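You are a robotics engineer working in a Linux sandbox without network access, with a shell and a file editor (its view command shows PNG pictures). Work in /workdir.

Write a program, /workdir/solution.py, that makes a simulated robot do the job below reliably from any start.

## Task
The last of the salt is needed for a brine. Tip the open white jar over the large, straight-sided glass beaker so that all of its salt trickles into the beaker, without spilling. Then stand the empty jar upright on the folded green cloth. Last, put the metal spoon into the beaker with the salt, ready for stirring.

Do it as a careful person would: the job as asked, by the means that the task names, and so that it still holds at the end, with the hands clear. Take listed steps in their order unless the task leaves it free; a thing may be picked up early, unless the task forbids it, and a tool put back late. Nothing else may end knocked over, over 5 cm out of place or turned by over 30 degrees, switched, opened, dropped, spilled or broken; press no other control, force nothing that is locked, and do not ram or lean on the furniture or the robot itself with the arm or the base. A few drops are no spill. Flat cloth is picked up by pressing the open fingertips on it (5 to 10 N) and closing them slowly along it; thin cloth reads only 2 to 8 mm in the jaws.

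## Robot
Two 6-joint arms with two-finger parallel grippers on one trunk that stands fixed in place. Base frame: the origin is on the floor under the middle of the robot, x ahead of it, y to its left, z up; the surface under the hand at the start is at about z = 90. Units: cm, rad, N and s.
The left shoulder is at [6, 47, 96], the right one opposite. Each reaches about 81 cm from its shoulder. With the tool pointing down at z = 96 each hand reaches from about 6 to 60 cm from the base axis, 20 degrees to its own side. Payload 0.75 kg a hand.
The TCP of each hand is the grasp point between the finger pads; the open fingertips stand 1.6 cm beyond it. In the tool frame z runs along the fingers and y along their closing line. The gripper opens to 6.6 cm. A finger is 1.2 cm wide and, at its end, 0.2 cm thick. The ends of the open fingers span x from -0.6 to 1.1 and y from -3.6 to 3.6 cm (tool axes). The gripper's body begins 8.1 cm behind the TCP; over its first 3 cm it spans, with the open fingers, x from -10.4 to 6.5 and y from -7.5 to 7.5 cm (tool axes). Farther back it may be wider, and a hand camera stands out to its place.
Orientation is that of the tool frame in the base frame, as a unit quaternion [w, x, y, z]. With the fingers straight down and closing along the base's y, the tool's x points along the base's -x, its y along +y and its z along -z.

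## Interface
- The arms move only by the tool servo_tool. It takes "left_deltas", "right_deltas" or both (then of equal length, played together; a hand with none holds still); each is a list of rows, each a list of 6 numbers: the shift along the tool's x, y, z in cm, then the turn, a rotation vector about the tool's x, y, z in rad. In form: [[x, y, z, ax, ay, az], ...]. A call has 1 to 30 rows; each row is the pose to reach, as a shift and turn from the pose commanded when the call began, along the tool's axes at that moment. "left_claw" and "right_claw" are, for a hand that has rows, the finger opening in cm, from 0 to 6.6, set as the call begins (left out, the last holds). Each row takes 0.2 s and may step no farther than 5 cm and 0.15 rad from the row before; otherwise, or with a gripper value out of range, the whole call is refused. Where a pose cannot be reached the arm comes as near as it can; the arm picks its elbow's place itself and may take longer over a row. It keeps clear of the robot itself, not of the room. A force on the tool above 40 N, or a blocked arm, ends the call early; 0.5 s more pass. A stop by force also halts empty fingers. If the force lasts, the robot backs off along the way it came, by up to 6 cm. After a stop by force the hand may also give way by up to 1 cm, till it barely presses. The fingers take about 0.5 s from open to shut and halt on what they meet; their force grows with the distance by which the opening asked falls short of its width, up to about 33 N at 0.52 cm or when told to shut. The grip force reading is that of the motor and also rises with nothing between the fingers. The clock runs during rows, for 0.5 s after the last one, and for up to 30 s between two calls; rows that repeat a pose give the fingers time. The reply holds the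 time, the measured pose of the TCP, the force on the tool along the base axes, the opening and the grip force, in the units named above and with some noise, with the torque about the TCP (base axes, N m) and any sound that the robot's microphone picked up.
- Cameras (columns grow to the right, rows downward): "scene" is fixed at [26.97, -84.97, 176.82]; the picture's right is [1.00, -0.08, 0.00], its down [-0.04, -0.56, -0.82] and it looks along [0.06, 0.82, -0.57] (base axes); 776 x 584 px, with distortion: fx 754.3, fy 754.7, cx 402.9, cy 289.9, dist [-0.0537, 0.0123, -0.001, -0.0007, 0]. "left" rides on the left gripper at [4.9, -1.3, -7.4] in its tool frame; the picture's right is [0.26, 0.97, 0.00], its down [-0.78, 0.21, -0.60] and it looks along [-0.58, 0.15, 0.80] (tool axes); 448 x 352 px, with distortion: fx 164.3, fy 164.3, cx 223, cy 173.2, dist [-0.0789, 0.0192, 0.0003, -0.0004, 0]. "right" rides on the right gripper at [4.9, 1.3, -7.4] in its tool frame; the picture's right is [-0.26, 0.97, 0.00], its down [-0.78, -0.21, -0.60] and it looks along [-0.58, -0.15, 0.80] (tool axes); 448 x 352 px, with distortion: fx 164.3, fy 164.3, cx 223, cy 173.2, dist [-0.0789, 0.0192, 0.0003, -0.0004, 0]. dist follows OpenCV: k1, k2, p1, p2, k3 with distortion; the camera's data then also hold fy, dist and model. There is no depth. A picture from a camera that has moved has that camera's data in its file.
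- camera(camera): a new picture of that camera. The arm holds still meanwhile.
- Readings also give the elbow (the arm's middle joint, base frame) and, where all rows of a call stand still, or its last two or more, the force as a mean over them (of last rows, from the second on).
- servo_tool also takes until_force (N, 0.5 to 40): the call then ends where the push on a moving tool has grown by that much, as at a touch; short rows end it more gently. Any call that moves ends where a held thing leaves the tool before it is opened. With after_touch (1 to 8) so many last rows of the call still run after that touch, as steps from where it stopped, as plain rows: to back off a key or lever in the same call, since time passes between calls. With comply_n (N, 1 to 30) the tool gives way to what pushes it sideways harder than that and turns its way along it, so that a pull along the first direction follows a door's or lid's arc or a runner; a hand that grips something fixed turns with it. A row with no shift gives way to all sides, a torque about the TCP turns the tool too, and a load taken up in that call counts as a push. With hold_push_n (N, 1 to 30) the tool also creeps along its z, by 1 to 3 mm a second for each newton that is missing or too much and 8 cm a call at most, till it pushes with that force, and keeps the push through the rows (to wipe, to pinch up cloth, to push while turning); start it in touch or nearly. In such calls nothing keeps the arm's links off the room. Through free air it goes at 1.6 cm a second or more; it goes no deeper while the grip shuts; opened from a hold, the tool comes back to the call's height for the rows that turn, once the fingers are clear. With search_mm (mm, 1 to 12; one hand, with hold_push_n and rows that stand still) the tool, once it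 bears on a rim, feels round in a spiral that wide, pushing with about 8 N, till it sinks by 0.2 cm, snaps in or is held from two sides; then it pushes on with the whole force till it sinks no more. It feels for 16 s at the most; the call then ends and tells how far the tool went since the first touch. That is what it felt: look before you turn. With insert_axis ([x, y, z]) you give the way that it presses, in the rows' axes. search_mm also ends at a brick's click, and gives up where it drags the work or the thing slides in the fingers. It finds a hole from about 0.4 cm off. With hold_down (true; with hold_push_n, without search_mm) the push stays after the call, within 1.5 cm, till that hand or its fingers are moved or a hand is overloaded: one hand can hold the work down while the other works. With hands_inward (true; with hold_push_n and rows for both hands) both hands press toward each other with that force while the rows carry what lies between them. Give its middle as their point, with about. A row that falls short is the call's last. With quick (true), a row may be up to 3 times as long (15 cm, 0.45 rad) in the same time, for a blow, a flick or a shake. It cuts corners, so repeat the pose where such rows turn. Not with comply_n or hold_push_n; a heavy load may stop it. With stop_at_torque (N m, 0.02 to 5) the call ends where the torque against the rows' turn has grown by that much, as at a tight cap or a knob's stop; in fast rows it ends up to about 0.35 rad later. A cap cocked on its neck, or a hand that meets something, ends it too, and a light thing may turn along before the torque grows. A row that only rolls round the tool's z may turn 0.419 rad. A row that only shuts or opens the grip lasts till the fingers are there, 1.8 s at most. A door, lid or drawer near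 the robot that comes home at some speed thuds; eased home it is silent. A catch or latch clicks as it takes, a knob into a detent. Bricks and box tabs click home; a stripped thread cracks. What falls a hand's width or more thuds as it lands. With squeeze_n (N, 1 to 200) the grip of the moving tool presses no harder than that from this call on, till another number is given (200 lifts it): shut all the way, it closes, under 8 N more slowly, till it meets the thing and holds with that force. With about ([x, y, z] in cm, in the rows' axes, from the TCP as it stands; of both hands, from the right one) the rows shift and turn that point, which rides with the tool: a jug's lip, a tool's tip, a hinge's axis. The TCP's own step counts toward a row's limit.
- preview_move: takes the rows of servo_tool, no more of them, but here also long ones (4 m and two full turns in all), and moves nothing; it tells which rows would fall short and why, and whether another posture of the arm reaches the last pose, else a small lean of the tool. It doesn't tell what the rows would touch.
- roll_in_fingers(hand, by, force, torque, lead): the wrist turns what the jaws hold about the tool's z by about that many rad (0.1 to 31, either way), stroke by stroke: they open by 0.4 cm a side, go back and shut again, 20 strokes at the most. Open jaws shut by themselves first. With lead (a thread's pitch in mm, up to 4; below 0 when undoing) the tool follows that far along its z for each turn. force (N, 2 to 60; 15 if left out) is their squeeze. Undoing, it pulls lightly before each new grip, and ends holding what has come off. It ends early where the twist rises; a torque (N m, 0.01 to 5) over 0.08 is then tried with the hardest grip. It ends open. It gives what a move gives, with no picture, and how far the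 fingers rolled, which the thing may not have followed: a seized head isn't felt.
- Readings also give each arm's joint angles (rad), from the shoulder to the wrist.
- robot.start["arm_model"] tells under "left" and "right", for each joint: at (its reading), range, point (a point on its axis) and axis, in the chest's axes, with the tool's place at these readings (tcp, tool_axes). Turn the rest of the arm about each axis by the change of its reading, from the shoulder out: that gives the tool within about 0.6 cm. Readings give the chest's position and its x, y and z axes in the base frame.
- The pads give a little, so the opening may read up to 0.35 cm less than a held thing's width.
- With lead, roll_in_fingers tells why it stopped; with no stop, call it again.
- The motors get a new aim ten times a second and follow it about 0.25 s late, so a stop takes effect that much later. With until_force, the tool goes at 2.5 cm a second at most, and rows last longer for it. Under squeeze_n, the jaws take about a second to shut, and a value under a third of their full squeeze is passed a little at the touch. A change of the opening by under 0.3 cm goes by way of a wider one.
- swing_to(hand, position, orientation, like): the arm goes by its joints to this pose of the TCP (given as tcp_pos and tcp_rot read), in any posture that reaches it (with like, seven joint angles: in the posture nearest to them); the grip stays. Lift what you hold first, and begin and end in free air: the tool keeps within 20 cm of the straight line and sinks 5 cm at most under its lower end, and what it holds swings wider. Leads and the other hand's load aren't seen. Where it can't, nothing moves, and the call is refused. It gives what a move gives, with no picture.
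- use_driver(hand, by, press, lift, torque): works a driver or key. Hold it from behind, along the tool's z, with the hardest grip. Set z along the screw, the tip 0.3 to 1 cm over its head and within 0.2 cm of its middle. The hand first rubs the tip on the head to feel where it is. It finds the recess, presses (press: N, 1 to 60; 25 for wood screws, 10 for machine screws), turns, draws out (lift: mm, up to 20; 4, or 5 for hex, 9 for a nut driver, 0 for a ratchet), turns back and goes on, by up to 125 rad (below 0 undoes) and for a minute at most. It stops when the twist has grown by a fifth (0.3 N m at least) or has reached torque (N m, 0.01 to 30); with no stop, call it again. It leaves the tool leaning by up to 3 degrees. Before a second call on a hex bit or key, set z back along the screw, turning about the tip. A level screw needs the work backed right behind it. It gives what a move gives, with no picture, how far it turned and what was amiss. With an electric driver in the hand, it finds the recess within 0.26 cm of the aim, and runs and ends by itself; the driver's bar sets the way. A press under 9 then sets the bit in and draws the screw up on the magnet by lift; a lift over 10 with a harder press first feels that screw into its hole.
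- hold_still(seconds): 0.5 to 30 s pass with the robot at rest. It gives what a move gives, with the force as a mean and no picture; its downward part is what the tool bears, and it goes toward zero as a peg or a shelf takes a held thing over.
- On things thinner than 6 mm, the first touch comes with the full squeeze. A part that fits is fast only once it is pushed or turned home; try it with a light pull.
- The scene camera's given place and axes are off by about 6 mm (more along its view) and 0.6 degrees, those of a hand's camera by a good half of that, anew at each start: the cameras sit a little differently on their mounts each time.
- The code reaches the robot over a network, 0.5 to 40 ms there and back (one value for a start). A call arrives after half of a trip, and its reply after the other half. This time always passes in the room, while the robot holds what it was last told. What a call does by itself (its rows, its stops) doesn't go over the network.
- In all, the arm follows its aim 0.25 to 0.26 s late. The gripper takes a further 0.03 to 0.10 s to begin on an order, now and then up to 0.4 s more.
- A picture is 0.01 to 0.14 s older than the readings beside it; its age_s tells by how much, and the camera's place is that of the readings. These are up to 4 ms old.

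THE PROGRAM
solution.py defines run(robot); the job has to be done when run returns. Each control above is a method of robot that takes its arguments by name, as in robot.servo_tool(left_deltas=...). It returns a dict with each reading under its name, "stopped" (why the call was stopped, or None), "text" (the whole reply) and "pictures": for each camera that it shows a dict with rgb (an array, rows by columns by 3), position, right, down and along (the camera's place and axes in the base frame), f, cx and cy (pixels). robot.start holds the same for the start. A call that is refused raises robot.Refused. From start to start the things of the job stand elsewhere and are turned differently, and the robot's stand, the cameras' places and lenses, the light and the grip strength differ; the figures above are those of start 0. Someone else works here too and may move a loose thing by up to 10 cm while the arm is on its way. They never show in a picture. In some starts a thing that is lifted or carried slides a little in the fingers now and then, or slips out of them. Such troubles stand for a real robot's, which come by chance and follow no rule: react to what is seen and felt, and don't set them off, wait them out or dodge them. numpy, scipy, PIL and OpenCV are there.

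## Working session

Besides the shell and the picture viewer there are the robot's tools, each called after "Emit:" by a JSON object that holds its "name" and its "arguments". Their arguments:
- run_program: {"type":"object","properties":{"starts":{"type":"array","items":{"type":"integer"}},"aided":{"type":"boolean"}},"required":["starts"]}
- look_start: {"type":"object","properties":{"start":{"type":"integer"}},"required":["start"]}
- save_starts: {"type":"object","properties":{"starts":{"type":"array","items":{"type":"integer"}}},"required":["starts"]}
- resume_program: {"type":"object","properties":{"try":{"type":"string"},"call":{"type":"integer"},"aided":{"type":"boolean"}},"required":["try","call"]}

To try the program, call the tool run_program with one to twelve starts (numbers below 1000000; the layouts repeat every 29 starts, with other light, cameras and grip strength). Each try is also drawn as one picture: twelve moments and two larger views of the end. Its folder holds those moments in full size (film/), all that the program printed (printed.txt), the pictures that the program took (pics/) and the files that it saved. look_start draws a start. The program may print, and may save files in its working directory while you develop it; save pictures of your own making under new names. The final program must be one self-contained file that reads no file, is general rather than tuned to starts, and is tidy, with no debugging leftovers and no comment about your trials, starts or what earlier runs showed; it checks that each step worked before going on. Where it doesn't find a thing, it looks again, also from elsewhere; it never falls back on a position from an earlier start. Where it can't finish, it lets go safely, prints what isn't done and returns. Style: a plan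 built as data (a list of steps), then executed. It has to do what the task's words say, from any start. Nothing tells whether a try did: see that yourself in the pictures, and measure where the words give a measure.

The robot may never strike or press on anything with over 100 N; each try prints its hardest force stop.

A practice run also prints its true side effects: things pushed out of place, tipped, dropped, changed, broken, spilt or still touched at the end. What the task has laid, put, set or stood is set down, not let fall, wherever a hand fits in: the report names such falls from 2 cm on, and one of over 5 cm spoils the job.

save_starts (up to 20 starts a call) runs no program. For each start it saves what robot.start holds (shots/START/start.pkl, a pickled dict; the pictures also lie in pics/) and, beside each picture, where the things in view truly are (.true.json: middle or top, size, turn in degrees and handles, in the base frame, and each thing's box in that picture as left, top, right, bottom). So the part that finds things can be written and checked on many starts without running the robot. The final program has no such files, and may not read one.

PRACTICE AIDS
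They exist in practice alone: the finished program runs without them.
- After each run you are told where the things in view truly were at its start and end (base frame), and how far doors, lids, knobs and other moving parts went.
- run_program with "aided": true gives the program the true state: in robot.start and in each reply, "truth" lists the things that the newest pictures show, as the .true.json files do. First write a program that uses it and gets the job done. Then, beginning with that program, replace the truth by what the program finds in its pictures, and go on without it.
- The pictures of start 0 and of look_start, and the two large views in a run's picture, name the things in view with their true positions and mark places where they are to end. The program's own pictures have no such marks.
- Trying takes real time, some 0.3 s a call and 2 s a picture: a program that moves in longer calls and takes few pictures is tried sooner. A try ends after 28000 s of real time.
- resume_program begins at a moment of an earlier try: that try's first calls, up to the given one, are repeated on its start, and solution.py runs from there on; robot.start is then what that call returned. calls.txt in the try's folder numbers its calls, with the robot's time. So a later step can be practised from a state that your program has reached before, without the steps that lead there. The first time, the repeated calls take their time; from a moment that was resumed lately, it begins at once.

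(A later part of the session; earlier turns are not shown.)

Emit:
{"name": "run_program", "arguments": {"starts": [115,121,124,125,126,127,128,129,130,131,132,133]}}

```text
start 115: the program ran to its end; ended at 231 s after 149 calls; force stops 0; side effects: none; picture: runs/025_start115/film.png
truly, at the start (base frame, cm): salt jar middle [35.9, 5.1, 94.1], turned 105.0 degrees; large beaker middle [46.1, -7.8, 95.6], turned -162.0 degrees; folded cleaning cloth middle [45.0, 25.4, 91.0], turned -127.0 degrees; sample spoon middle [30.6, -9.2, 90.7], turned 62.0 degrees; analytical balance door middle [38.2, -35.2, 111.8], turned to 0.0 degrees (shut 0.0, open 100.0); analytical balance tare key middle [29.0, -40.0, 95.6], slid to -0.0 (shut 0.0, open 0.2); plastic beaker middle [39.0, -73.0, 95.6], turned 100.0 degrees; analytical balance middle [43.8, -35.0, 109.2], turned 0.0 degrees; analytical balance weighing pan middle [47.0, -35.0, 97.0], slid to -0.0 (shut 0.0, open 0.1); standards drawer middle [41.5, 38.3, 74.7], slid to 0.0 (shut 0.0, open 38.0)
truly, at the end (base frame, cm): salt jar middle [45.0, 24.9, 96.2], turned -170.0 degrees; large beaker middle [46.1, -7.8, 95.6], turned -162.0 degrees; folded cleaning cloth middle [45.0, 25.4, 91.0], turned -127.0 degrees; sample spoon middle [30.6, -9.2, 90.7], turned 62.0 degrees; analytical balance door middle [38.2, -35.2, 111.8], turned to 0.0 degrees (shut 0.0, open 100.0); analytical balance middle [43.8, -35.0, 109.2], turned 0.0 degrees; analytical balance tare key middle [29.0, -40.0, 95.6], slid to -0.0 (shut 0.0, open 0.2); analytical balance weighing pan middle [47.0, -35.0, 97.0], slid to -0.0 (shut 0.0, open 0.1); lid middle [53.0, 3.5, 90.7], turned 0.0 degrees; archive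 drawer middle [41.5, -21.5, 74.7], slid to 0.0 (shut 0.0, open 38.0)
truly, parts that move: analytical balance door turns from 0 (shut) to 100 (open) degrees: 0 at the start, 0 to 0 on the way, 0 at the end; analytical balance tare key slides from 0 (shut) to 2 (open) mm: -0 at the start, -0 to -0 on the way, -0 at the end; analytical balance weighing pan slides from 0 (shut) to 1 (open) mm: -0 at the start, -0 to -0 on the way, -0 at the end; standards drawer slides from 0 (shut) to 380 (open) mm: 0 at the start, 0 to 0 on the way, 0 at the end; archive drawer slides from 0 (shut) to 380 (open) mm: 0 at the start, 0 to 0 on the way, 0 at the end
To leave no salt in the jar: the inside of the jar can't be seen.
To leave no salt in the jar: the inside of the jar can't be seen.
Not done: leave no salt in the jar; put the spoon into the beaker.

start 121: the program ran to its end; ended at 274 s after 190 calls; force stops 0; side effects: none; picture: runs/025_start121/film.png
truly, at the start (base frame, cm): salt jar middle [44.5, 8.3, 94.1], turned -128.0 degrees; large beaker middle [59.4, -11.7, 95.6], turned -155.0 degrees; folded cleaning cloth middle [70.0, 32.7, 91.0], turned -86.0 degrees; sample spoon middle [40.1, -9.5, 90.7], turned 53.0 degrees; analytical balance door middle [43.2, -40.2, 111.8], turned to 0.0 degrees (shut 0.0, open 100.0); analytical balance tare key middle [34.0, -45.0, 95.6], slid to -0.0 (shut 0.0, open 0.2); analytical balance middle [48.8, -40.0, 109.2], turned 0.0 degrees; analytical balance weighing pan middle [52.0, -40.0, 97.0], slid to -0.0 (shut 0.0, open 0.1); plastic beaker middle [44.0, -78.0, 95.6], turned 100.0 degrees
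truly, at the end (base frame, cm): salt jar middle [70.3, 32.4, 96.2], turned -158.0 degrees; large beaker middle [59.4, -11.7, 95.6], turned -155.0 degrees; folded cleaning cloth middle [70.0, 32.7, 91.0], turned -86.0 degrees; sample spoon middle [61.0, -12.0, 97.1], turned -174.0 degrees; analytical balance door middle [43.2, -40.2, 111.8], turned to 0.0 degrees (shut 0.0, open 100.0); analytical balance middle [48.8, -40.0, 109.2], turned 0.0 degrees; analytical balance weighing pan middle [52.0, -40.0, 97.0], slid to -0.0 (shut 0.0, open 0.1); analytical balance tare key middle [34.0, -45.0, 95.6], slid to -0.0 (shut 0.0, open 0.2); lid middle [69.3, 10.0, 90.7], turned 0.0 degrees
truly, parts that move: analytical balance door turns from 0 (shut) to 100 (open) degrees: 0 at the start, 0 to 0 on the way, 0 at the end; analytical balance tare key slides from 0 (shut) to 2 (open) mm: -0 at the start, -0 to -0 on the way, -0 at the end; analytical balance weighing pan slides from 0 (shut) to 1 (open) mm: -0 at the start, -0 to -0 on the way, -0 at the end; standards drawer slides from 0 (shut) to 380 (open) mm: 0 at the start, 0 to 0 on the way, 0 at the end; archive drawer slides from 0 (shut) to 380 (open) mm: 0 at the start, 0 to 0 on the way, 0 at the end
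To stand the jar on the cloth: the jar is no longer where it was.
Done: the salt and the spoon are in the beaker, and the jar stands on the cloth.

start 124: the program ran to its end; ended at 222 s after 142 calls; force stops 0; side effects: none; picture: runs/025_start124/film.png
truly, at the start (base frame, cm): salt jar middle [34.4, 23.1, 94.1], turned 25.0 degrees; large beaker middle [49.7, 0.4, 95.6], turned 121.0 degrees; folded cleaning cloth middle [51.9, 37.5, 91.0], turned -172.0 degrees; sample spoon middle [39.7, -3.5, 90.7], turned -94.0 degrees; analytical balance door middle [38.2, -35.2, 111.8], turned to 0.0 degrees (shut 0.0, open 100.0); analytical balance tare key middle [29.0, -40.0, 95.6], slid to -0.0 (shut 0.0, open 0.2); plastic beaker middle [39.0, -73.0, 95.6], turned 100.0 degrees; analytical balance middle [43.8, -35.0, 109.2], turned 0.0 degrees; analytical balance weighing pan middle [47.0, -35.0, 97.0], slid to -0.0 (shut 0.0, open 0.1)
truly, at the end (base frame, cm): salt jar middle [51.7, 37.1, 96.2], turned 98.0 degrees; large beaker middle [49.7, 0.4, 95.6], turned 121.0 degrees; folded cleaning cloth middle [51.9, 37.5, 91.0], turned -172.0 degrees; sample spoon middle [39.7, -3.5, 90.7], turned -94.0 degrees; analytical balance door middle [38.2, -35.2, 111.8], turned to 0.0 degrees (shut 0.0, open 100.0); analytical balance middle [43.8, -35.0, 109.2], turned 0.0 degrees; analytical balance weighing pan middle [47.0, -35.0, 97.0], slid to -0.0 (shut 0.0, open 0.1); lid middle [58.1, 15.0, 90.7], turned 0.0 degrees; analytical balance tare key middle [29.0, -40.0, 95.6], slid to -0.0 (shut 0.0, open 0.2)
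truly, parts that move: analytical balance door turns from 0 (shut) to 100 (open) degrees: 0 at the start, 0 to 0 on the way, 0 at the end; analytical balance tare key slides from 0 (shut) to 2 (open) mm: -0 at the start, -0 to -0 on the way, -0 at the end; analytical balance weighing pan slides from 0 (shut) to 1 (open) mm: -0 at the start, -0 to -0 on the way, -0 at the end; archive drawer slides from 0 (shut) to 380 (open) mm: 0 at the start, 0 to 0 on the way, 0 at the end
To leave no salt in the jar: the inside of the jar can't be seen.
To leave no salt in the jar: the inside of the jar can't be seen.
Not done: leave no salt in the jar; put the spoon into the beaker.

start 125: the program ran to its end; ended at 300 s after 193 calls; force stops 0; side effects: none; picture: runs/025_start125/film.png
truly, at the start (base frame, cm): salt jar middle [30.6, 38.6, 94.1], turned -91.0 degrees; large beaker middle [50.6, 5.7, 95.6], turned 99.0 degrees; folded cleaning cloth middle [49.1, 41.6, 91.0], turned -14.0 degrees; sample spoon middle [31.9, 8.7, 90.7], turned -59.0 degrees; analytical balance door middle [38.2, -25.2, 111.8], turned to 0.0 degrees (shut 0.0, open 100.0); analytical balance tare key middle [29.0, -30.0, 95.6], slid to -0.0 (shut 0.0, open 0.2); plastic beaker middle [39.0, -63.0, 95.6], turned 100.0 degrees; analytical balance middle [43.8, -25.0, 109.2], turned 0.0 degrees; lid middle [47.9, 25.0, 90.7], turned 0.0 degrees
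truly, at the end (base frame, cm): salt jar middle [48.9, 41.8, 96.2], turned -59.0 degrees; large beaker middle [50.6, 5.7, 95.6], turned 99.0 degrees; folded cleaning cloth middle [49.1, 41.6, 91.0], turned -14.0 degrees; sample spoon middle [31.9, 8.7, 90.7], turned -59.0 degrees; analytical balance door middle [38.2, -25.2, 111.8], turned to 0.0 degrees (shut 0.0, open 100.0); analytical balance middle [43.8, -25.0, 109.2], turned 0.0 degrees; analytical balance weighing pan middle [47.0, -25.0, 97.0], slid to -0.0 (shut 0.0, open 0.1); lid middle [47.9, 25.0, 90.7], turned 0.0 degrees
truly, parts that move: analytical balance door turns from 0 (shut) to 100 (open) degrees: 0 at the start, 0 to 0 on the way, 0 at the end; analytical balance tare key slides from 0 (shut) to 2 (open) mm: -0 at the start, -0 to -0 on the way, -0 at the end; analytical balance weighing pan slides from 0 (shut) to 1 (open) mm: -0 at the start, -0 to -0 on the way, -0 at the end; archive drawer slides from 0 (shut) to 380 (open) mm: 0 at the start, 0 to 0 on the way, 0 at the end; standards drawer slides from 0 (shut) to 380 (open) mm: 0 at the start, 0 to 0 on the way, 0 at the end
To leave no salt in the jar: the inside of the jar can't be seen.
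To leave no salt in the jar: the jar has slid in the fingers.
To leave no salt in the jar: the inside of the jar can't be seen.
Not done: leave no salt in the jar; put the spoon into the beaker.

start 126: the program ran to its end; ended at 232 s after 150 calls; force stops 0; side effects: none; picture: runs/025_start126/film.png
truly, at the start (base frame, cm): salt jar middle [39.2, 9.7, 94.1], turned -30.0 degrees; large beaker middle [56.6, 1.0, 95.6], turned -60.0 degrees; folded cleaning cloth middle [52.8, 38.8, 91.0], turned -66.0 degrees; sample spoon middle [36.6, -5.1, 90.7], turned -110.0 degrees; analytical balance door middle [38.2, -35.2, 111.8], turned to 0.0 degrees (shut 0.0, open 100.0); analytical balance tare key middle [29.0, -40.0, 95.6], slid to -0.0 (shut 0.0, open 0.2); plastic beaker middle [39.0, -73.0, 95.6], turned 100.0 degrees; analytical balance middle [43.8, -35.0, 109.2], turned 0.0 degrees; analytical balance weighing pan middle [47.0, -35.0, 97.0], slid to -0.0 (shut 0.0, open 0.1)
truly, at the end (base frame, cm): salt jar middle [53.0, 38.9, 96.2], turned 9.0 degrees; large beaker middle [56.6, 1.0, 95.6], turned -60.0 degrees; folded cleaning cloth middle [52.8, 38.8, 91.0], turned -66.0 degrees; sample spoon middle [36.6, -5.1, 90.7], turned -110.0 degrees; analytical balance door middle [38.2, -35.2, 111.8], turned to 0.0 degrees (shut 0.0, open 100.0); analytical balance middle [43.8, -35.0, 109.2], turned 0.0 degrees; lid middle [58.4, 15.0, 90.7], turned 0.0 degrees; analytical balance weighing pan middle [47.0, -35.0, 97.0], slid to -0.0 (shut 0.0, open 0.1); analytical balance tare key middle [29.0, -40.0, 95.6], slid to -0.0 (shut 0.0, open 0.2)
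truly, parts that move: analytical balance door turns from 0 (shut) to 100 (open) degrees: 0 at the start, 0 to 0 on the way, 0 at the end; analytical balance tare key slides from 0 (shut) to 2 (open) mm: -0 at the start, -0 to -0 on the way, -0 at the end; analytical balance weighing pan slides from 0 (shut) to 1 (open) mm: -0 at the start, -0 to -0 on the way, -0 at the end; archive drawer slides from 0 (shut) to 380 (open) mm: 0 at the start, 0 to 0 on the way, 0 at the end
To leave no salt in the jar: the inside of the jar can't be seen.
To leave no salt in the jar: the inside of the jar can't be seen.
Not done: leave no salt in the jar; put the spoon into the beaker.

start 127: the program ran to its end; ended at 239 s after 167 calls; force stops 0; side effects: salt jar was dropped, not set down; picture: runs/025_start127/film.png
truly, at the start (base frame, cm): salt jar middle [36.4, -7.3, 94.1], turned 53.0 degrees; large beaker middle [54.9, -15.4, 95.6], turned 50.0 degrees; folded cleaning cloth middle [46.4, 22.1, 91.0], turned -122.0 degrees; sample spoon middle [40.0, -26.4, 90.7], turned 0.0 degrees; analytical balance door middle [43.2, -40.2, 111.8], turned to 0.0 degrees (shut 0.0, open 100.0); analytical balance tare key middle [34.0, -45.0, 95.6], slid to -0.0 (shut 0.0, open 0.2); analytical balance middle [48.8, -40.0, 109.2], turned 0.0 degrees; analytical balance weighing pan middle [52.0, -40.0, 97.0], slid to -0.0 (shut 0.0, open 0.1); plastic beaker middle [44.0, -78.0, 95.6], turned 100.0 degrees
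truly, at the end (base frame, cm): salt jar middle [39.4, -11.0, 94.1], turned 51.0 degrees; large beaker middle [54.9, -15.4, 95.6], turned 50.0 degrees; folded cleaning cloth middle [46.4, 22.1, 91.0], turned -122.0 degrees; sample spoon middle [40.0, -26.4, 90.7], turned 0.0 degrees; analytical balance door middle [43.2, -40.2, 111.8], turned to 0.0 degrees (shut 0.0, open 100.0); analytical balance middle [48.8, -40.0, 109.2], turned 0.0 degrees; lid middle [58.0, -2.4, 90.7], turned 0.0 degrees; analytical balance weighing pan middle [52.0, -40.0, 97.0], slid to -0.0 (shut 0.0, open 0.1); analytical balance tare key middle [34.0, -45.0, 95.6], slid to -0.0 (shut 0.0, open 0.2); archive drawer middle [46.5, -26.5, 74.7], slid to 0.0 (shut 0.0, open 38.0)
truly, parts that move: analytical balance door turns from 0 (shut) to 100 (open) degrees: 0 at the start, 0 to 0 on the way, 0 at the end; analytical balance tare key slides from 0 (shut) to 2 (open) mm: -0 at the start, -0 to -0 on the way, -0 at the end; analytical balance weighing pan slides from 0 (shut) to 1 (open) mm: -0 at the start, -0 to -0 on the way, -0 at the end; standards drawer slides from 0 (shut) to 380 (open) mm: 0 at the start, 0 to 0 on the way, 0 at the end; archive drawer slides from 0 (shut) to 380 (open) mm: 0 at the start, 0 to 0 on the way, 0 at the end
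To leave no salt in the jar: the inside of the jar can't be seen.
To leave no salt in the jar: swing_to was refused: it found no way there; nothing moved.
To leave no salt in the jar: the jar has slid in the fingers.
To set down what is held: the right arm did not get there: stopped in row 13 (right hand): the held thing left the tool; the commanded pose is now the measured one.
Not done: leave no salt in the jar; put the spoon into the beaker.

start 128: the program ran to its end; ended at 487 s after 320 calls; force stops 0; side effects: none; picture: runs/025_start128/film.png
truly, at the start (base frame, cm): salt jar middle [41.4, 7.1, 94.1], turned -165.0 degrees; large beaker middle [61.2, -6.2, 95.6], turned -87.0 degrees; folded cleaning cloth middle [59.0, 32.3, 91.0], turned 97.0 degrees; sample spoon middle [51.5, -5.5, 90.7], turned 85.0 degrees; analytical balance door middle [38.2, -40.2, 111.8], turned to 0.0 degrees (shut 0.0, open 100.0); analytical balance tare key middle [29.0, -45.0, 95.6], slid to -0.0 (shut 0.0, open 0.2); analytical balance middle [43.8, -40.0, 109.2], turned 0.0 degrees; analytical balance weighing pan middle [47.0, -40.0, 97.0], slid to -0.0 (shut 0.0, open 0.1); plastic beaker middle [39.0, -78.0, 95.6], turned 100.0 degrees; standards drawer middle [41.5, 33.3, 74.7], slid to 0.0 (shut 0.0, open 38.0)
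truly, at the end (base frame, cm): salt jar middle [58.9, 32.5, 96.2], turned -76.0 degrees; large beaker middle [61.2, -6.2, 95.6], turned -87.0 degrees; folded cleaning cloth middle [59.0, 32.3, 91.0], turned 97.0 degrees; sample spoon middle [51.5, -5.5, 90.7], turned 85.0 degrees; analytical balance door middle [38.2, -40.2, 111.8], turned to 0.0 degrees (shut 0.0, open 100.0); analytical balance middle [43.8, -40.0, 109.2], turned 0.0 degrees; analytical balance weighing pan middle [47.0, -40.0, 97.0], slid to -0.0 (shut 0.0, open 0.1); analytical balance tare key middle [29.0, -45.0, 95.6], slid to -0.0 (shut 0.0, open 0.2); lid middle [71.8, 10.0, 90.7], turned 0.0 degrees; archive drawer middle [41.5, -26.5, 74.7], slid to 0.0 (shut 0.0, open 38.0)
truly, parts that move: analytical balance door turns from 0 (shut) to 100 (open) degrees: 0 at the start, 0 to 0 on the way, 0 at the end; analytical balance tare key slides from 0 (shut) to 2 (open) mm: -0 at the start, -0 to -0 on the way, -0 at the end; analytical balance weighing pan slides from 0 (shut) to 1 (open) mm: -0 at the start, -0 to -0 on the way, -0 at the end; standards drawer slides from 0 (shut) to 380 (open) mm: 0 at the start, 0 to 0 on the way, 0 at the end; archive drawer slides from 0 (shut) to 380 (open) mm: 0 at the start, 0 to 0 on the way, 0 at the end
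To stand the jar on the cloth: the jar is no longer where it was.
To stand the jar on the cloth: the jar is no longer where it was.
To stand the jar on the cloth: the jar is no longer where it was.
To leave no salt in the jar: the inside of the jar can't be seen.
To leave no salt in the jar: the inside of the jar can't be seen.
Not done: leave no salt in the jar; put the spoon into the beaker.

start 129: the program ran to its end; ended at 225 s after 143 calls; force stops 0; side effects: none; picture: runs/025_start129/film.png
truly, at the start (base frame, cm): salt jar middle [33.7, 5.2, 94.1], turned -72.0 degrees; large beaker middle [33.8, -6.5, 95.6], turned -90.0 degrees; folded cleaning cloth middle [42.5, 29.9, 91.0], turned -92.0 degrees; sample spoon middle [47.4, -14.4, 90.7], turned 115.0 degrees; analytical balance door middle [38.2, -40.2, 111.8], turned to 0.0 degrees (shut 0.0, open 100.0); analytical balance tare key middle [29.0, -45.0, 95.6], slid to -0.0 (shut 0.0, open 0.2); analytical balance middle [43.8, -40.0, 109.2], turned 0.0 degrees; analytical balance weighing pan middle [47.0, -40.0, 97.0], slid to -0.0 (shut 0.0, open 0.1); plastic beaker middle [39.0, -78.0, 95.6], turned 100.0 degrees
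truly, at the end (base frame, cm): salt jar middle [42.9, 30.1, 96.2], turned 49.0 degrees; large beaker middle [33.8, -6.5, 95.6], turned -90.0 degrees; folded cleaning cloth middle [42.5, 29.9, 91.0], turned -92.0 degrees; sample spoon middle [47.4, -14.4, 90.7], turned 115.0 degrees; analytical balance door middle [38.2, -40.2, 111.8], turned to 0.0 degrees (shut 0.0, open 100.0); analytical balance tare key middle [29.0, -45.0, 95.6], slid to -0.0 (shut 0.0, open 0.2); analytical balance middle [43.8, -40.0, 109.2], turned 0.0 degrees; analytical balance weighing pan middle [47.0, -40.0, 97.0], slid to -0.0 (shut 0.0, open 0.1); lid middle [53.0, 4.3, 90.7], turned 0.0 degrees
truly, parts that move: analytical balance door turns from 0 (shut) to 100 (open) degrees: 0 at the start, 0 to 0 on the way, 0 at the end; analytical balance tare key slides from 0 (shut) to 2 (open) mm: -0 at the start, -0 to -0 on the way, -0 at the end; analytical balance weighing pan slides from 0 (shut) to 1 (open) mm: -0 at the start, -0 to -0 on the way, -0 at the end; standards drawer slides from 0 (shut) to 380 (open) mm: 0 at the start, 0 to 0 on the way, 0 at the end; archive drawer slides from 0 (shut) to 380 (open) mm: 0 at the start, 0 to 0 on the way, 0 at the end
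To leave no salt in the jar: the inside of the jar can't be seen.
To leave no salt in the jar: the inside of the jar can't be seen.
Not done: leave no salt in the jar; put the spoon into the beaker.

start 130: the program ran to its end; ended at 227 s after 136 calls; force stops 0; side effects: none; picture: runs/025_start130/film.png
truly, at the start (base frame, cm): salt jar middle [32.7, 17.7, 94.1], turned -146.0 degrees; large beaker middle [59.1, -3.6, 95.6], turned -157.0 degrees; folded cleaning cloth middle [43.9, 41.6, 91.0], turned 158.0 degrees; sample spoon middle [32.8, -1.7, 90.7], turned -165.0 degrees; analytical balance door middle [38.2, -35.2, 111.8], turned to 0.0 degrees (shut 0.0, open 100.0); analytical balance tare key middle [29.0, -40.0, 95.6], slid to -0.0 (shut 0.0, open 0.2); plastic beaker middle [39.0, -73.0, 95.6], turned 100.0 degrees; analytical balance middle [43.8, -35.0, 109.2], turned 0.0 degrees; analytical balance weighing pan middle [47.0, -35.0, 97.0], slid to -0.0 (shut 0.0, open 0.1); standards drawer middle [41.5, 38.3, 74.7], slid to 0.0 (shut 0.0, open 38.0)
truly, at the end (base frame, cm): salt jar middle [43.7, 40.8, 96.2], turned -55.0 degrees; large beaker middle [59.1, -3.6, 95.6], turned -158.0 degrees; folded cleaning cloth middle [43.9, 41.6, 91.0], turned 158.0 degrees; sample spoon middle [32.8, -1.7, 90.7], turned -165.0 degrees; analytical balance door middle [38.2, -35.2, 111.8], turned to 0.0 degrees (shut 0.0, open 100.0); lid middle [57.3, 15.0, 90.7], turned 0.0 degrees; analytical balance middle [43.8, -35.0, 109.2], turned 0.0 degrees; analytical balance weighing pan middle [47.0, -35.0, 97.0], slid to -0.0 (shut 0.0, open 0.1)
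truly, parts that move: analytical balance door turns from 0 (shut) to 100 (open) degrees: 0 at the start, 0 to 0 on the way, 0 at the end; analytical balance tare key slides from 0 (shut) to 2 (open) mm: -0 at the start, -0 to -0 on the way, -0 at the end; analytical balance weighing pan slides from 0 (shut) to 1 (open) mm: -0 at the start, -0 to -0 on the way, -0 at the end; standards drawer slides from 0 (shut) to 380 (open) mm: 0 at the start, 0 to 0 on the way, 0 at the end; archive drawer slides from 0 (shut) to 380 (open) mm: 0 at the start, 0 to 0 on the way, 0 at the end
To leave no salt in the jar: the inside of the jar can't be seen.
To leave no salt in the jar: the inside of the jar can't be seen.
Not done: leave no salt in the jar; put the spoon into the beaker.

start 131: the program ran to its end; ended at 242 s after 155 calls; force stops 0; side effects: none; picture: runs/025_start131/film.png
truly, at the start (base frame, cm): salt jar middle [31.5, 9.9, 94.1], turned 44.0 degrees; large beaker middle [55.7, 5.8, 95.6], turned 106.0 degrees; folded cleaning cloth middle [52.2, 43.0, 91.0], turned 100.0 degrees; sample spoon middle [38.7, -11.9, 90.7], turned -68.0 degrees; analytical balance door middle [38.2, -40.2, 111.8], turned to 0.0 degrees (shut 0.0, open 100.0); analytical balance tare key middle [29.0, -45.0, 95.6], slid to -0.0 (shut 0.0, open 0.2); analytical balance middle [43.8, -40.0, 109.2], turned 0.0 degrees; plastic beaker middle [39.0, -78.0, 95.6], turned 100.0 degrees; standards drawer middle [41.5, 33.3, 74.7], slid to 0.0 (shut 0.0, open 38.0); lid middle [53.0, 17.1, 90.7], turned 0.0 degrees
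truly, at the end (base frame, cm): salt jar middle [51.9, 42.9, 96.2], turned 149.0 degrees; large beaker middle [55.7, 5.8, 95.6], turned 106.0 degrees; folded cleaning cloth middle [52.2, 43.0, 91.0], turned 101.0 degrees; sample spoon middle [38.7, -11.9, 90.7], turned -68.0 degrees; lid middle [53.0, 17.1, 90.7], turned 0.0 degrees; analytical balance door middle [38.2, -40.2, 111.8], turned to 0.0 degrees (shut 0.0, open 100.0); analytical balance middle [43.8, -40.0, 109.2], turned 0.0 degrees; analytical balance weighing pan middle [47.0, -40.0, 97.0], slid to -0.0 (shut 0.0, open 0.1); analytical balance tare key middle [29.0, -45.0, 95.6], slid to -0.0 (shut 0.0, open 0.2)
truly, parts that move: analytical balance door turns from 0 (shut) to 100 (open) degrees: 0 at the start, 0 to 0 on the way, 0 at the end; analytical balance tare key slides from 0 (shut) to 2 (open) mm: -0 at the start, -0 to -0 on the way, -0 at the end; standards drawer slides from 0 (shut) to 380 (open) mm: 0 at the start, 0 to 0 on the way, 0 at the end; analytical balance weighing pan slides from 0 (shut) to 1 (open) mm: -0 at the start, -0 to -0 on the way, -0 at the end; archive drawer slides from 0 (shut) to 380 (open) mm: 0 at the start, 0 to 0 on the way, 0 at the end
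To leave no salt in the jar: the inside of the jar can't be seen.
To leave no salt in the jar: the inside of the jar can't be seen.
Not done: leave no salt in the jar; put the spoon into the beaker.

start 132: the program ran to its end; ended at 405 s after 257 calls; force stops 0; side effects: salt jar was dropped, not set down; picture: runs/025_start132/film.png
truly, at the start (base frame, cm): salt jar middle [38.6, 19.3, 94.1], turned 16.0 degrees; large beaker middle [59.1, -6.4, 95.6], turned -3.0 degrees; folded cleaning cloth middle [44.4, 38.3, 91.0], turned -3.0 degrees; sample spoon middle [43.3, -2.4, 90.7], turned 147.0 degrees; analytical balance door middle [43.2, -40.2, 111.8], turned to 0.0 degrees (shut 0.0, open 100.0); analytical balance tare key middle [34.0, -45.0, 95.6], slid to -0.0 (shut 0.0, open 0.2); analytical balance middle [48.8, -40.0, 109.2], turned 0.0 degrees; analytical balance weighing pan middle [52.0, -40.0, 97.0], slid to -0.0 (shut 0.0, open 0.1); plastic beaker middle [44.0, -78.0, 95.6], turned 100.0 degrees
truly, at the end (base frame, cm): salt jar middle [51.8, 4.7, 94.1], turned 11.0 degrees; large beaker middle [59.1, -6.4, 95.6], turned -3.0 degrees; folded cleaning cloth middle [44.4, 38.3, 91.0], turned -3.0 degrees; sample spoon middle [43.3, -2.4, 90.7], turned 147.0 degrees; lid middle [65.7, 10.0, 90.7], turned 0.0 degrees; analytical balance door middle [43.2, -40.2, 111.8], turned to 0.0 degrees (shut 0.0, open 100.0); standards drawer middle [46.5, 33.3, 74.7], slid to 0.0 (shut 0.0, open 38.0); analytical balance middle [48.8, -40.0, 109.2], turned 0.0 degrees
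truly, parts that move: analytical balance door turns from 0 (shut) to 100 (open) degrees: 0 at the start, 0 to 0 on the way, 0 at the end; analytical balance tare key slides from 0 (shut) to 2 (open) mm: -0 at the start, -0 to -0 on the way, -0 at the end; analytical balance weighing pan slides from 0 (shut) to 1 (open) mm: -0 at the start, -0 to -0 on the way, -0 at the end; standards drawer slides from 0 (shut) to 380 (open) mm: 0 at the start, 0 to 0 on the way, 0 at the end; archive drawer slides from 0 (shut) to 380 (open) mm: 0 at the start, 0 to 0 on the way, 0 at the end
To leave no salt in the jar: the inside of the jar can't be seen.
To leave no salt in the jar: the jar is no longer where it was.
To leave no salt in the jar: the right arm did not get there: stopped in row 8 (right hand): the held thing left the tool; the commanded pose is now the measured one.
Not done: leave no salt in the jar; put the spoon into the beaker.

start 133: the program ran to its end; ended at 252 s after 157 calls; force stops 0; side effects: none; picture: runs/025_start133/film.png
truly, at the start (base frame, cm): salt jar middle [46.9, 18.7, 94.1], turned -155.0 degrees; large beaker middle [52.1, 3.4, 95.6], turned -42.0 degrees; folded cleaning cloth middle [41.7, 49.1, 91.0], turned 152.0 degrees; sample spoon middle [42.6, -11.2, 90.7], turned 90.0 degrees; analytical balance door middle [48.2, -35.2, 111.8], turned to 0.0 degrees (shut 0.0, open 100.0); analytical balance tare key middle [39.0, -40.0, 95.6], slid to -0.0 (shut 0.0, open 0.2); analytical balance middle [53.8, -35.0, 109.2], turned 0.0 degrees; analytical balance weighing pan middle [57.0, -35.0, 97.0], slid to -0.0 (shut 0.0, open 0.1); plastic beaker middle [49.0, -73.0, 95.6], turned 100.0 degrees
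truly, at the end (base frame, cm): salt jar middle [41.5, 48.0, 96.2], turned -65.0 degrees; large beaker middle [52.1, 3.4, 95.6], turned -42.0 degrees; folded cleaning cloth middle [41.7, 49.1, 91.0], turned 152.0 degrees; sample spoon middle [42.6, -11.2, 90.7], turned 90.0 degrees; analytical balance door middle [48.2, -35.2, 111.8], turned to 0.0 degrees (shut 0.0, open 100.0); lid middle [57.7, 15.0, 90.7], turned 0.0 degrees; analytical balance middle [53.8, -35.0, 109.2], turned 0.0 degrees; analytical balance weighing pan middle [57.0, -35.0, 97.0], slid to -0.0 (shut 0.0, open 0.1)
truly, parts that move: analytical balance door turns from 0 (shut) to 100 (open) degrees: 0 at the start, 0 to 0 on the way, 0 at the end; analytical balance tare key slides from 0 (shut) to 2 (open) mm: -0 at the start, -0 to -0 on the way, -0 at the end; analytical balance weighing pan slides from 0 (shut) to 1 (open) mm: -0 at the start, -0 to -0 on the way, -0 at the end; standards drawer slides from 0 (shut) to 380 (open) mm: 0 at the start, 0 to 0 on the way, 0 at the end; archive drawer slides from 0 (shut) to 380 (open) mm: 0 at the start, 0 to 0 on the way, 0 at the end
To leave no salt in the jar: the inside of the jar can't be seen.
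To leave no salt in the jar: the left arm did not get there: stopped in row 8 (left hand): the held thing left the tool; the commanded pose is now the measured one.
To leave no salt in the jar: the inside of the jar can't be seen.
Not done: leave no salt in the jar; put the spoon into the beaker.
```

```bash
cd /workdir && ls && wc -l src/*.py && grep -n "def fits" -A40 src/5_things.py && grep -n "def jar_outline" -A40 src/*.py
```

```text
b.sh
crop.py
d.sh
data
dev
m.sh
o.sh
pics
runs
s.sh
shots
solution.py
src
start0
t11.sh
tab.py
   180 src/1_geometry.py
   309 src/2_motion.py
   330 src/3_vision.py
   113 src/4_calibration.py
   385 src/5_things.py
   144 src/6_plans.py
   548 src/7_job.py
  2009 total
77:    def fits(self, views, origin, frame, doubt):
78-        spin, sway, _ = np.where(self.kind.rests.any(0), 0.1, 0.007)
79-        spread = np.array([1, 1, 1, sway, sway, spin])
80-        fits = [fit_near(view, self.kind.shape, origin, frame, doubt, spread) for view in views
81-                if length(origin - view.position) < view.focal / self.kind.detail
82-                and view.trace(self.kind.shape(origin, frame, view.position))[3].mean() > 0.25]
83-        return [seen for seen in fits if seen.share > 0.3]
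84-
85-    def proven_by(self, fits, need=None):
86-        need = need or self.kind.good
87-        return any(seen.quality > need + max(0.8 - seen.share, 0) / 2 and seen.share > 0.5 for seen in fits)
88-
89-    def newly_proven_by(self, fits):
90-        """A new place needs more: a slanting view of the beaker; a near view of the spoon, or two, and its gleam."""
91-        telling = fits
92-        if self.kind is BEAKER:
93-            telling = [seen for seen in fits if 0.2 < unit(seen.view.position - seen.origin)[2] < 0.88]
94-        if self.kind is SPOON:
95-            twice = sum(self.proven_by([seen]) for seen in fits) > 1
96-            telling = [seen for seen in fits if twice or length(seen.origin - seen.view.position) < 38]
97-            telling *= any(map(gleams, fits))
98-        return self.proven_by(telling) and weight(fits) > 0.28
99-
100-    def likely_places(self, views, area, doubt, others):
101-        """The few poses in an area at which the views together show most of the outline."""
102-        yaw, lean, rise = self.kind.rests.T
103-        step, frames, lifts = self.kind.step, turn(2, yaw) @ turn(1, lean), np.outer(rise, UP)
104-        xs, ys = (np.arange(low, high, step) for low, high in area)
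105-        origins = at_height(grid(xs, ys), self.height)
106-        free = leeway(at_height(origins, BENCH), others) > self.kind.radius - 0.7
107-        total = np.zeros((len(frames), len(origins)))
108-        for view in views:
109-            score = np.zeros_like(total)
110-            in_sight = maximum_filter(view.sees(origins).reshape(len(xs), -1), int(8 / step)).ravel()
111-            tried = np.flatnonzero(in_sight & free & (length(origins - view.position) < view.focal / self.kind.detail))
112-            parts = (len(tried) + 1999) // 2000
113-            for k, some in itertools.product(range(len(frames)), (tried[part::parts] for part in range(parts))):
114-                points, tangents, kinds, shown = self.kind.shape(origins[some] + lifts[k], frames[k], view.position)
115-                sparse = Outline(points[..., ::2, :], tangents[..., ::2, :], kinds[::2], shown[..., ::2])
116-                support, share = likeness(view, sparse, step / 3)
117-                score[k, some] = support - 0.15 * share
src/3_vision.py:184:def jar_outline(top, frame, eye):
src/3_vision.py-185-    def rims(elevation):
src/3_vision.py-186-        return [((3.24, 1.54), False, 26, RED, True),
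src/3_vision.py-187-                ((2.96, 0.04), True, 28, BRIGHT, elevation > 0.2),
src/3_vision.py-188-                ((NECK_RADIUS - 0.03, 0.0), False, 18, EDGE, elevation < 0.02),
src/3_vision.py-189-                ((JAR_RADIUS - 0.07, 7.85), False, 12, EDGE, elevation > -0.6),
src/3_vision.py-190-                ((JAR_RADIUS - 0.15, 8.1), True, 24, EDGE, elevation <= -0.6)]
src/3_vision.py-191-    return round_outline(top, frame, eye, rims, [((NECK_RADIUS, 0.3), (NECK_RADIUS, 1.1), 3, EDGE),
src/3_vision.py-192-                                                 ((JAR_RADIUS, 3.4), (JAR_RADIUS, 7.4), 9, EDGE)])
src/3_vision.py-193-
src/3_vision.py-194-
src/3_vision.py-195-def beaker_outline(top, frame, eye):
src/3_vision.py-196-    def rims(elevation):
src/3_vision.py-197-        return [((RIM_RADIUS, 0.1), True, 36, FAINT, elevation > 0.15),
src/3_vision.py-198-                ((RIM_RADIUS, 0.1), False, 12, FAINT, elevation <= 0.15),
src/3_vision.py-199-                ((BEAKER_RADIUS - 0.1, BEAKER_HEIGHT - 0.1), False, 12, FAINT, True)]
src/3_vision.py-200-    return round_outline(top, frame, eye, rims, [((BEAKER_RADIUS, 2), (BEAKER_RADIUS, 10.4), 14, FAINT)])
src/3_vision.py-201-
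src/3_vision.py-202-
src/3_vision.py-203-def wire(line, spacing, kind=EDGE):
src/3_vision.py-204-    """Evenly spaced points along a polyline, with their tangents and kind."""
src/3_vision.py-205-    line = np.array(line, float)
src/3_vision.py-206-    run = np.r_[0, np.cumsum(length(np.diff(line, axis=0)))]
src/3_vision.py-207-    marks = np.arange(spacing / 2, run[-1], spacing)
src/3_vision.py-208-    return (resample(line, run, marks), unit(resample(line, run, marks + 0.2) - resample(line, run, marks - 0.2)),
src/3_vision.py-209-            np.full(len(marks), kind))
src/3_vision.py-210-
src/3_vision.py-211-
src/3_vision.py-212-def wire_outline(wires, origin, frame):
src/3_vision.py-213-    points, tangents, kinds = (np.concatenate(part) for part in zip(*wires))
src/3_vision.py-214-    return Outline(origin[..., None, :] + points @ transposed(frame), tangents @ transposed(frame),
src/3_vision.py-215-                   kinds, np.ones(len(kinds), bool))
src/3_vision.py-216-
src/3_vision.py-217-
src/3_vision.py-218-# The lying spoon's edge as (along it, half width, height). Past its ends there should be no edge.
src/3_vision.py-219-SPOON_HANDLE = np.array([(-7, 0, 0.25), (-6.75, 0.37, 0.25), (-5.5, 0.4, 0.22), (-3, 0.33, 0.48), (0, 0.23, 1.15),
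src/3_vision.py-220-                         (1.3, 0.19, 1.35), (2.1, 0.22, 1.35)])
src/3_vision.py-221-SPOON_BOWL = np.array([(2.3, 0.37, 1.35), (2.8, 0.87, 1.25), (3.6, 1.3, 1.15), (4.6, 1.47, 1.05), (5.6, 1.28, 1),
src/3_vision.py-222-                       (6.4, 0.9, 1), (6.85, 0.47, 1), (7, 0, 1)])
src/3_vision.py-223-SPOON_WIRES = [wire(np.multiply(line, [1, sign, 1]), spacing, kind) for sign in (1, -1) for line, spacing, kind in [
src/3_vision.py-224-    (SPOON_HANDLE, 0.6, EDGE), (SPOON_BOWL, 0.35, EDGE),
```

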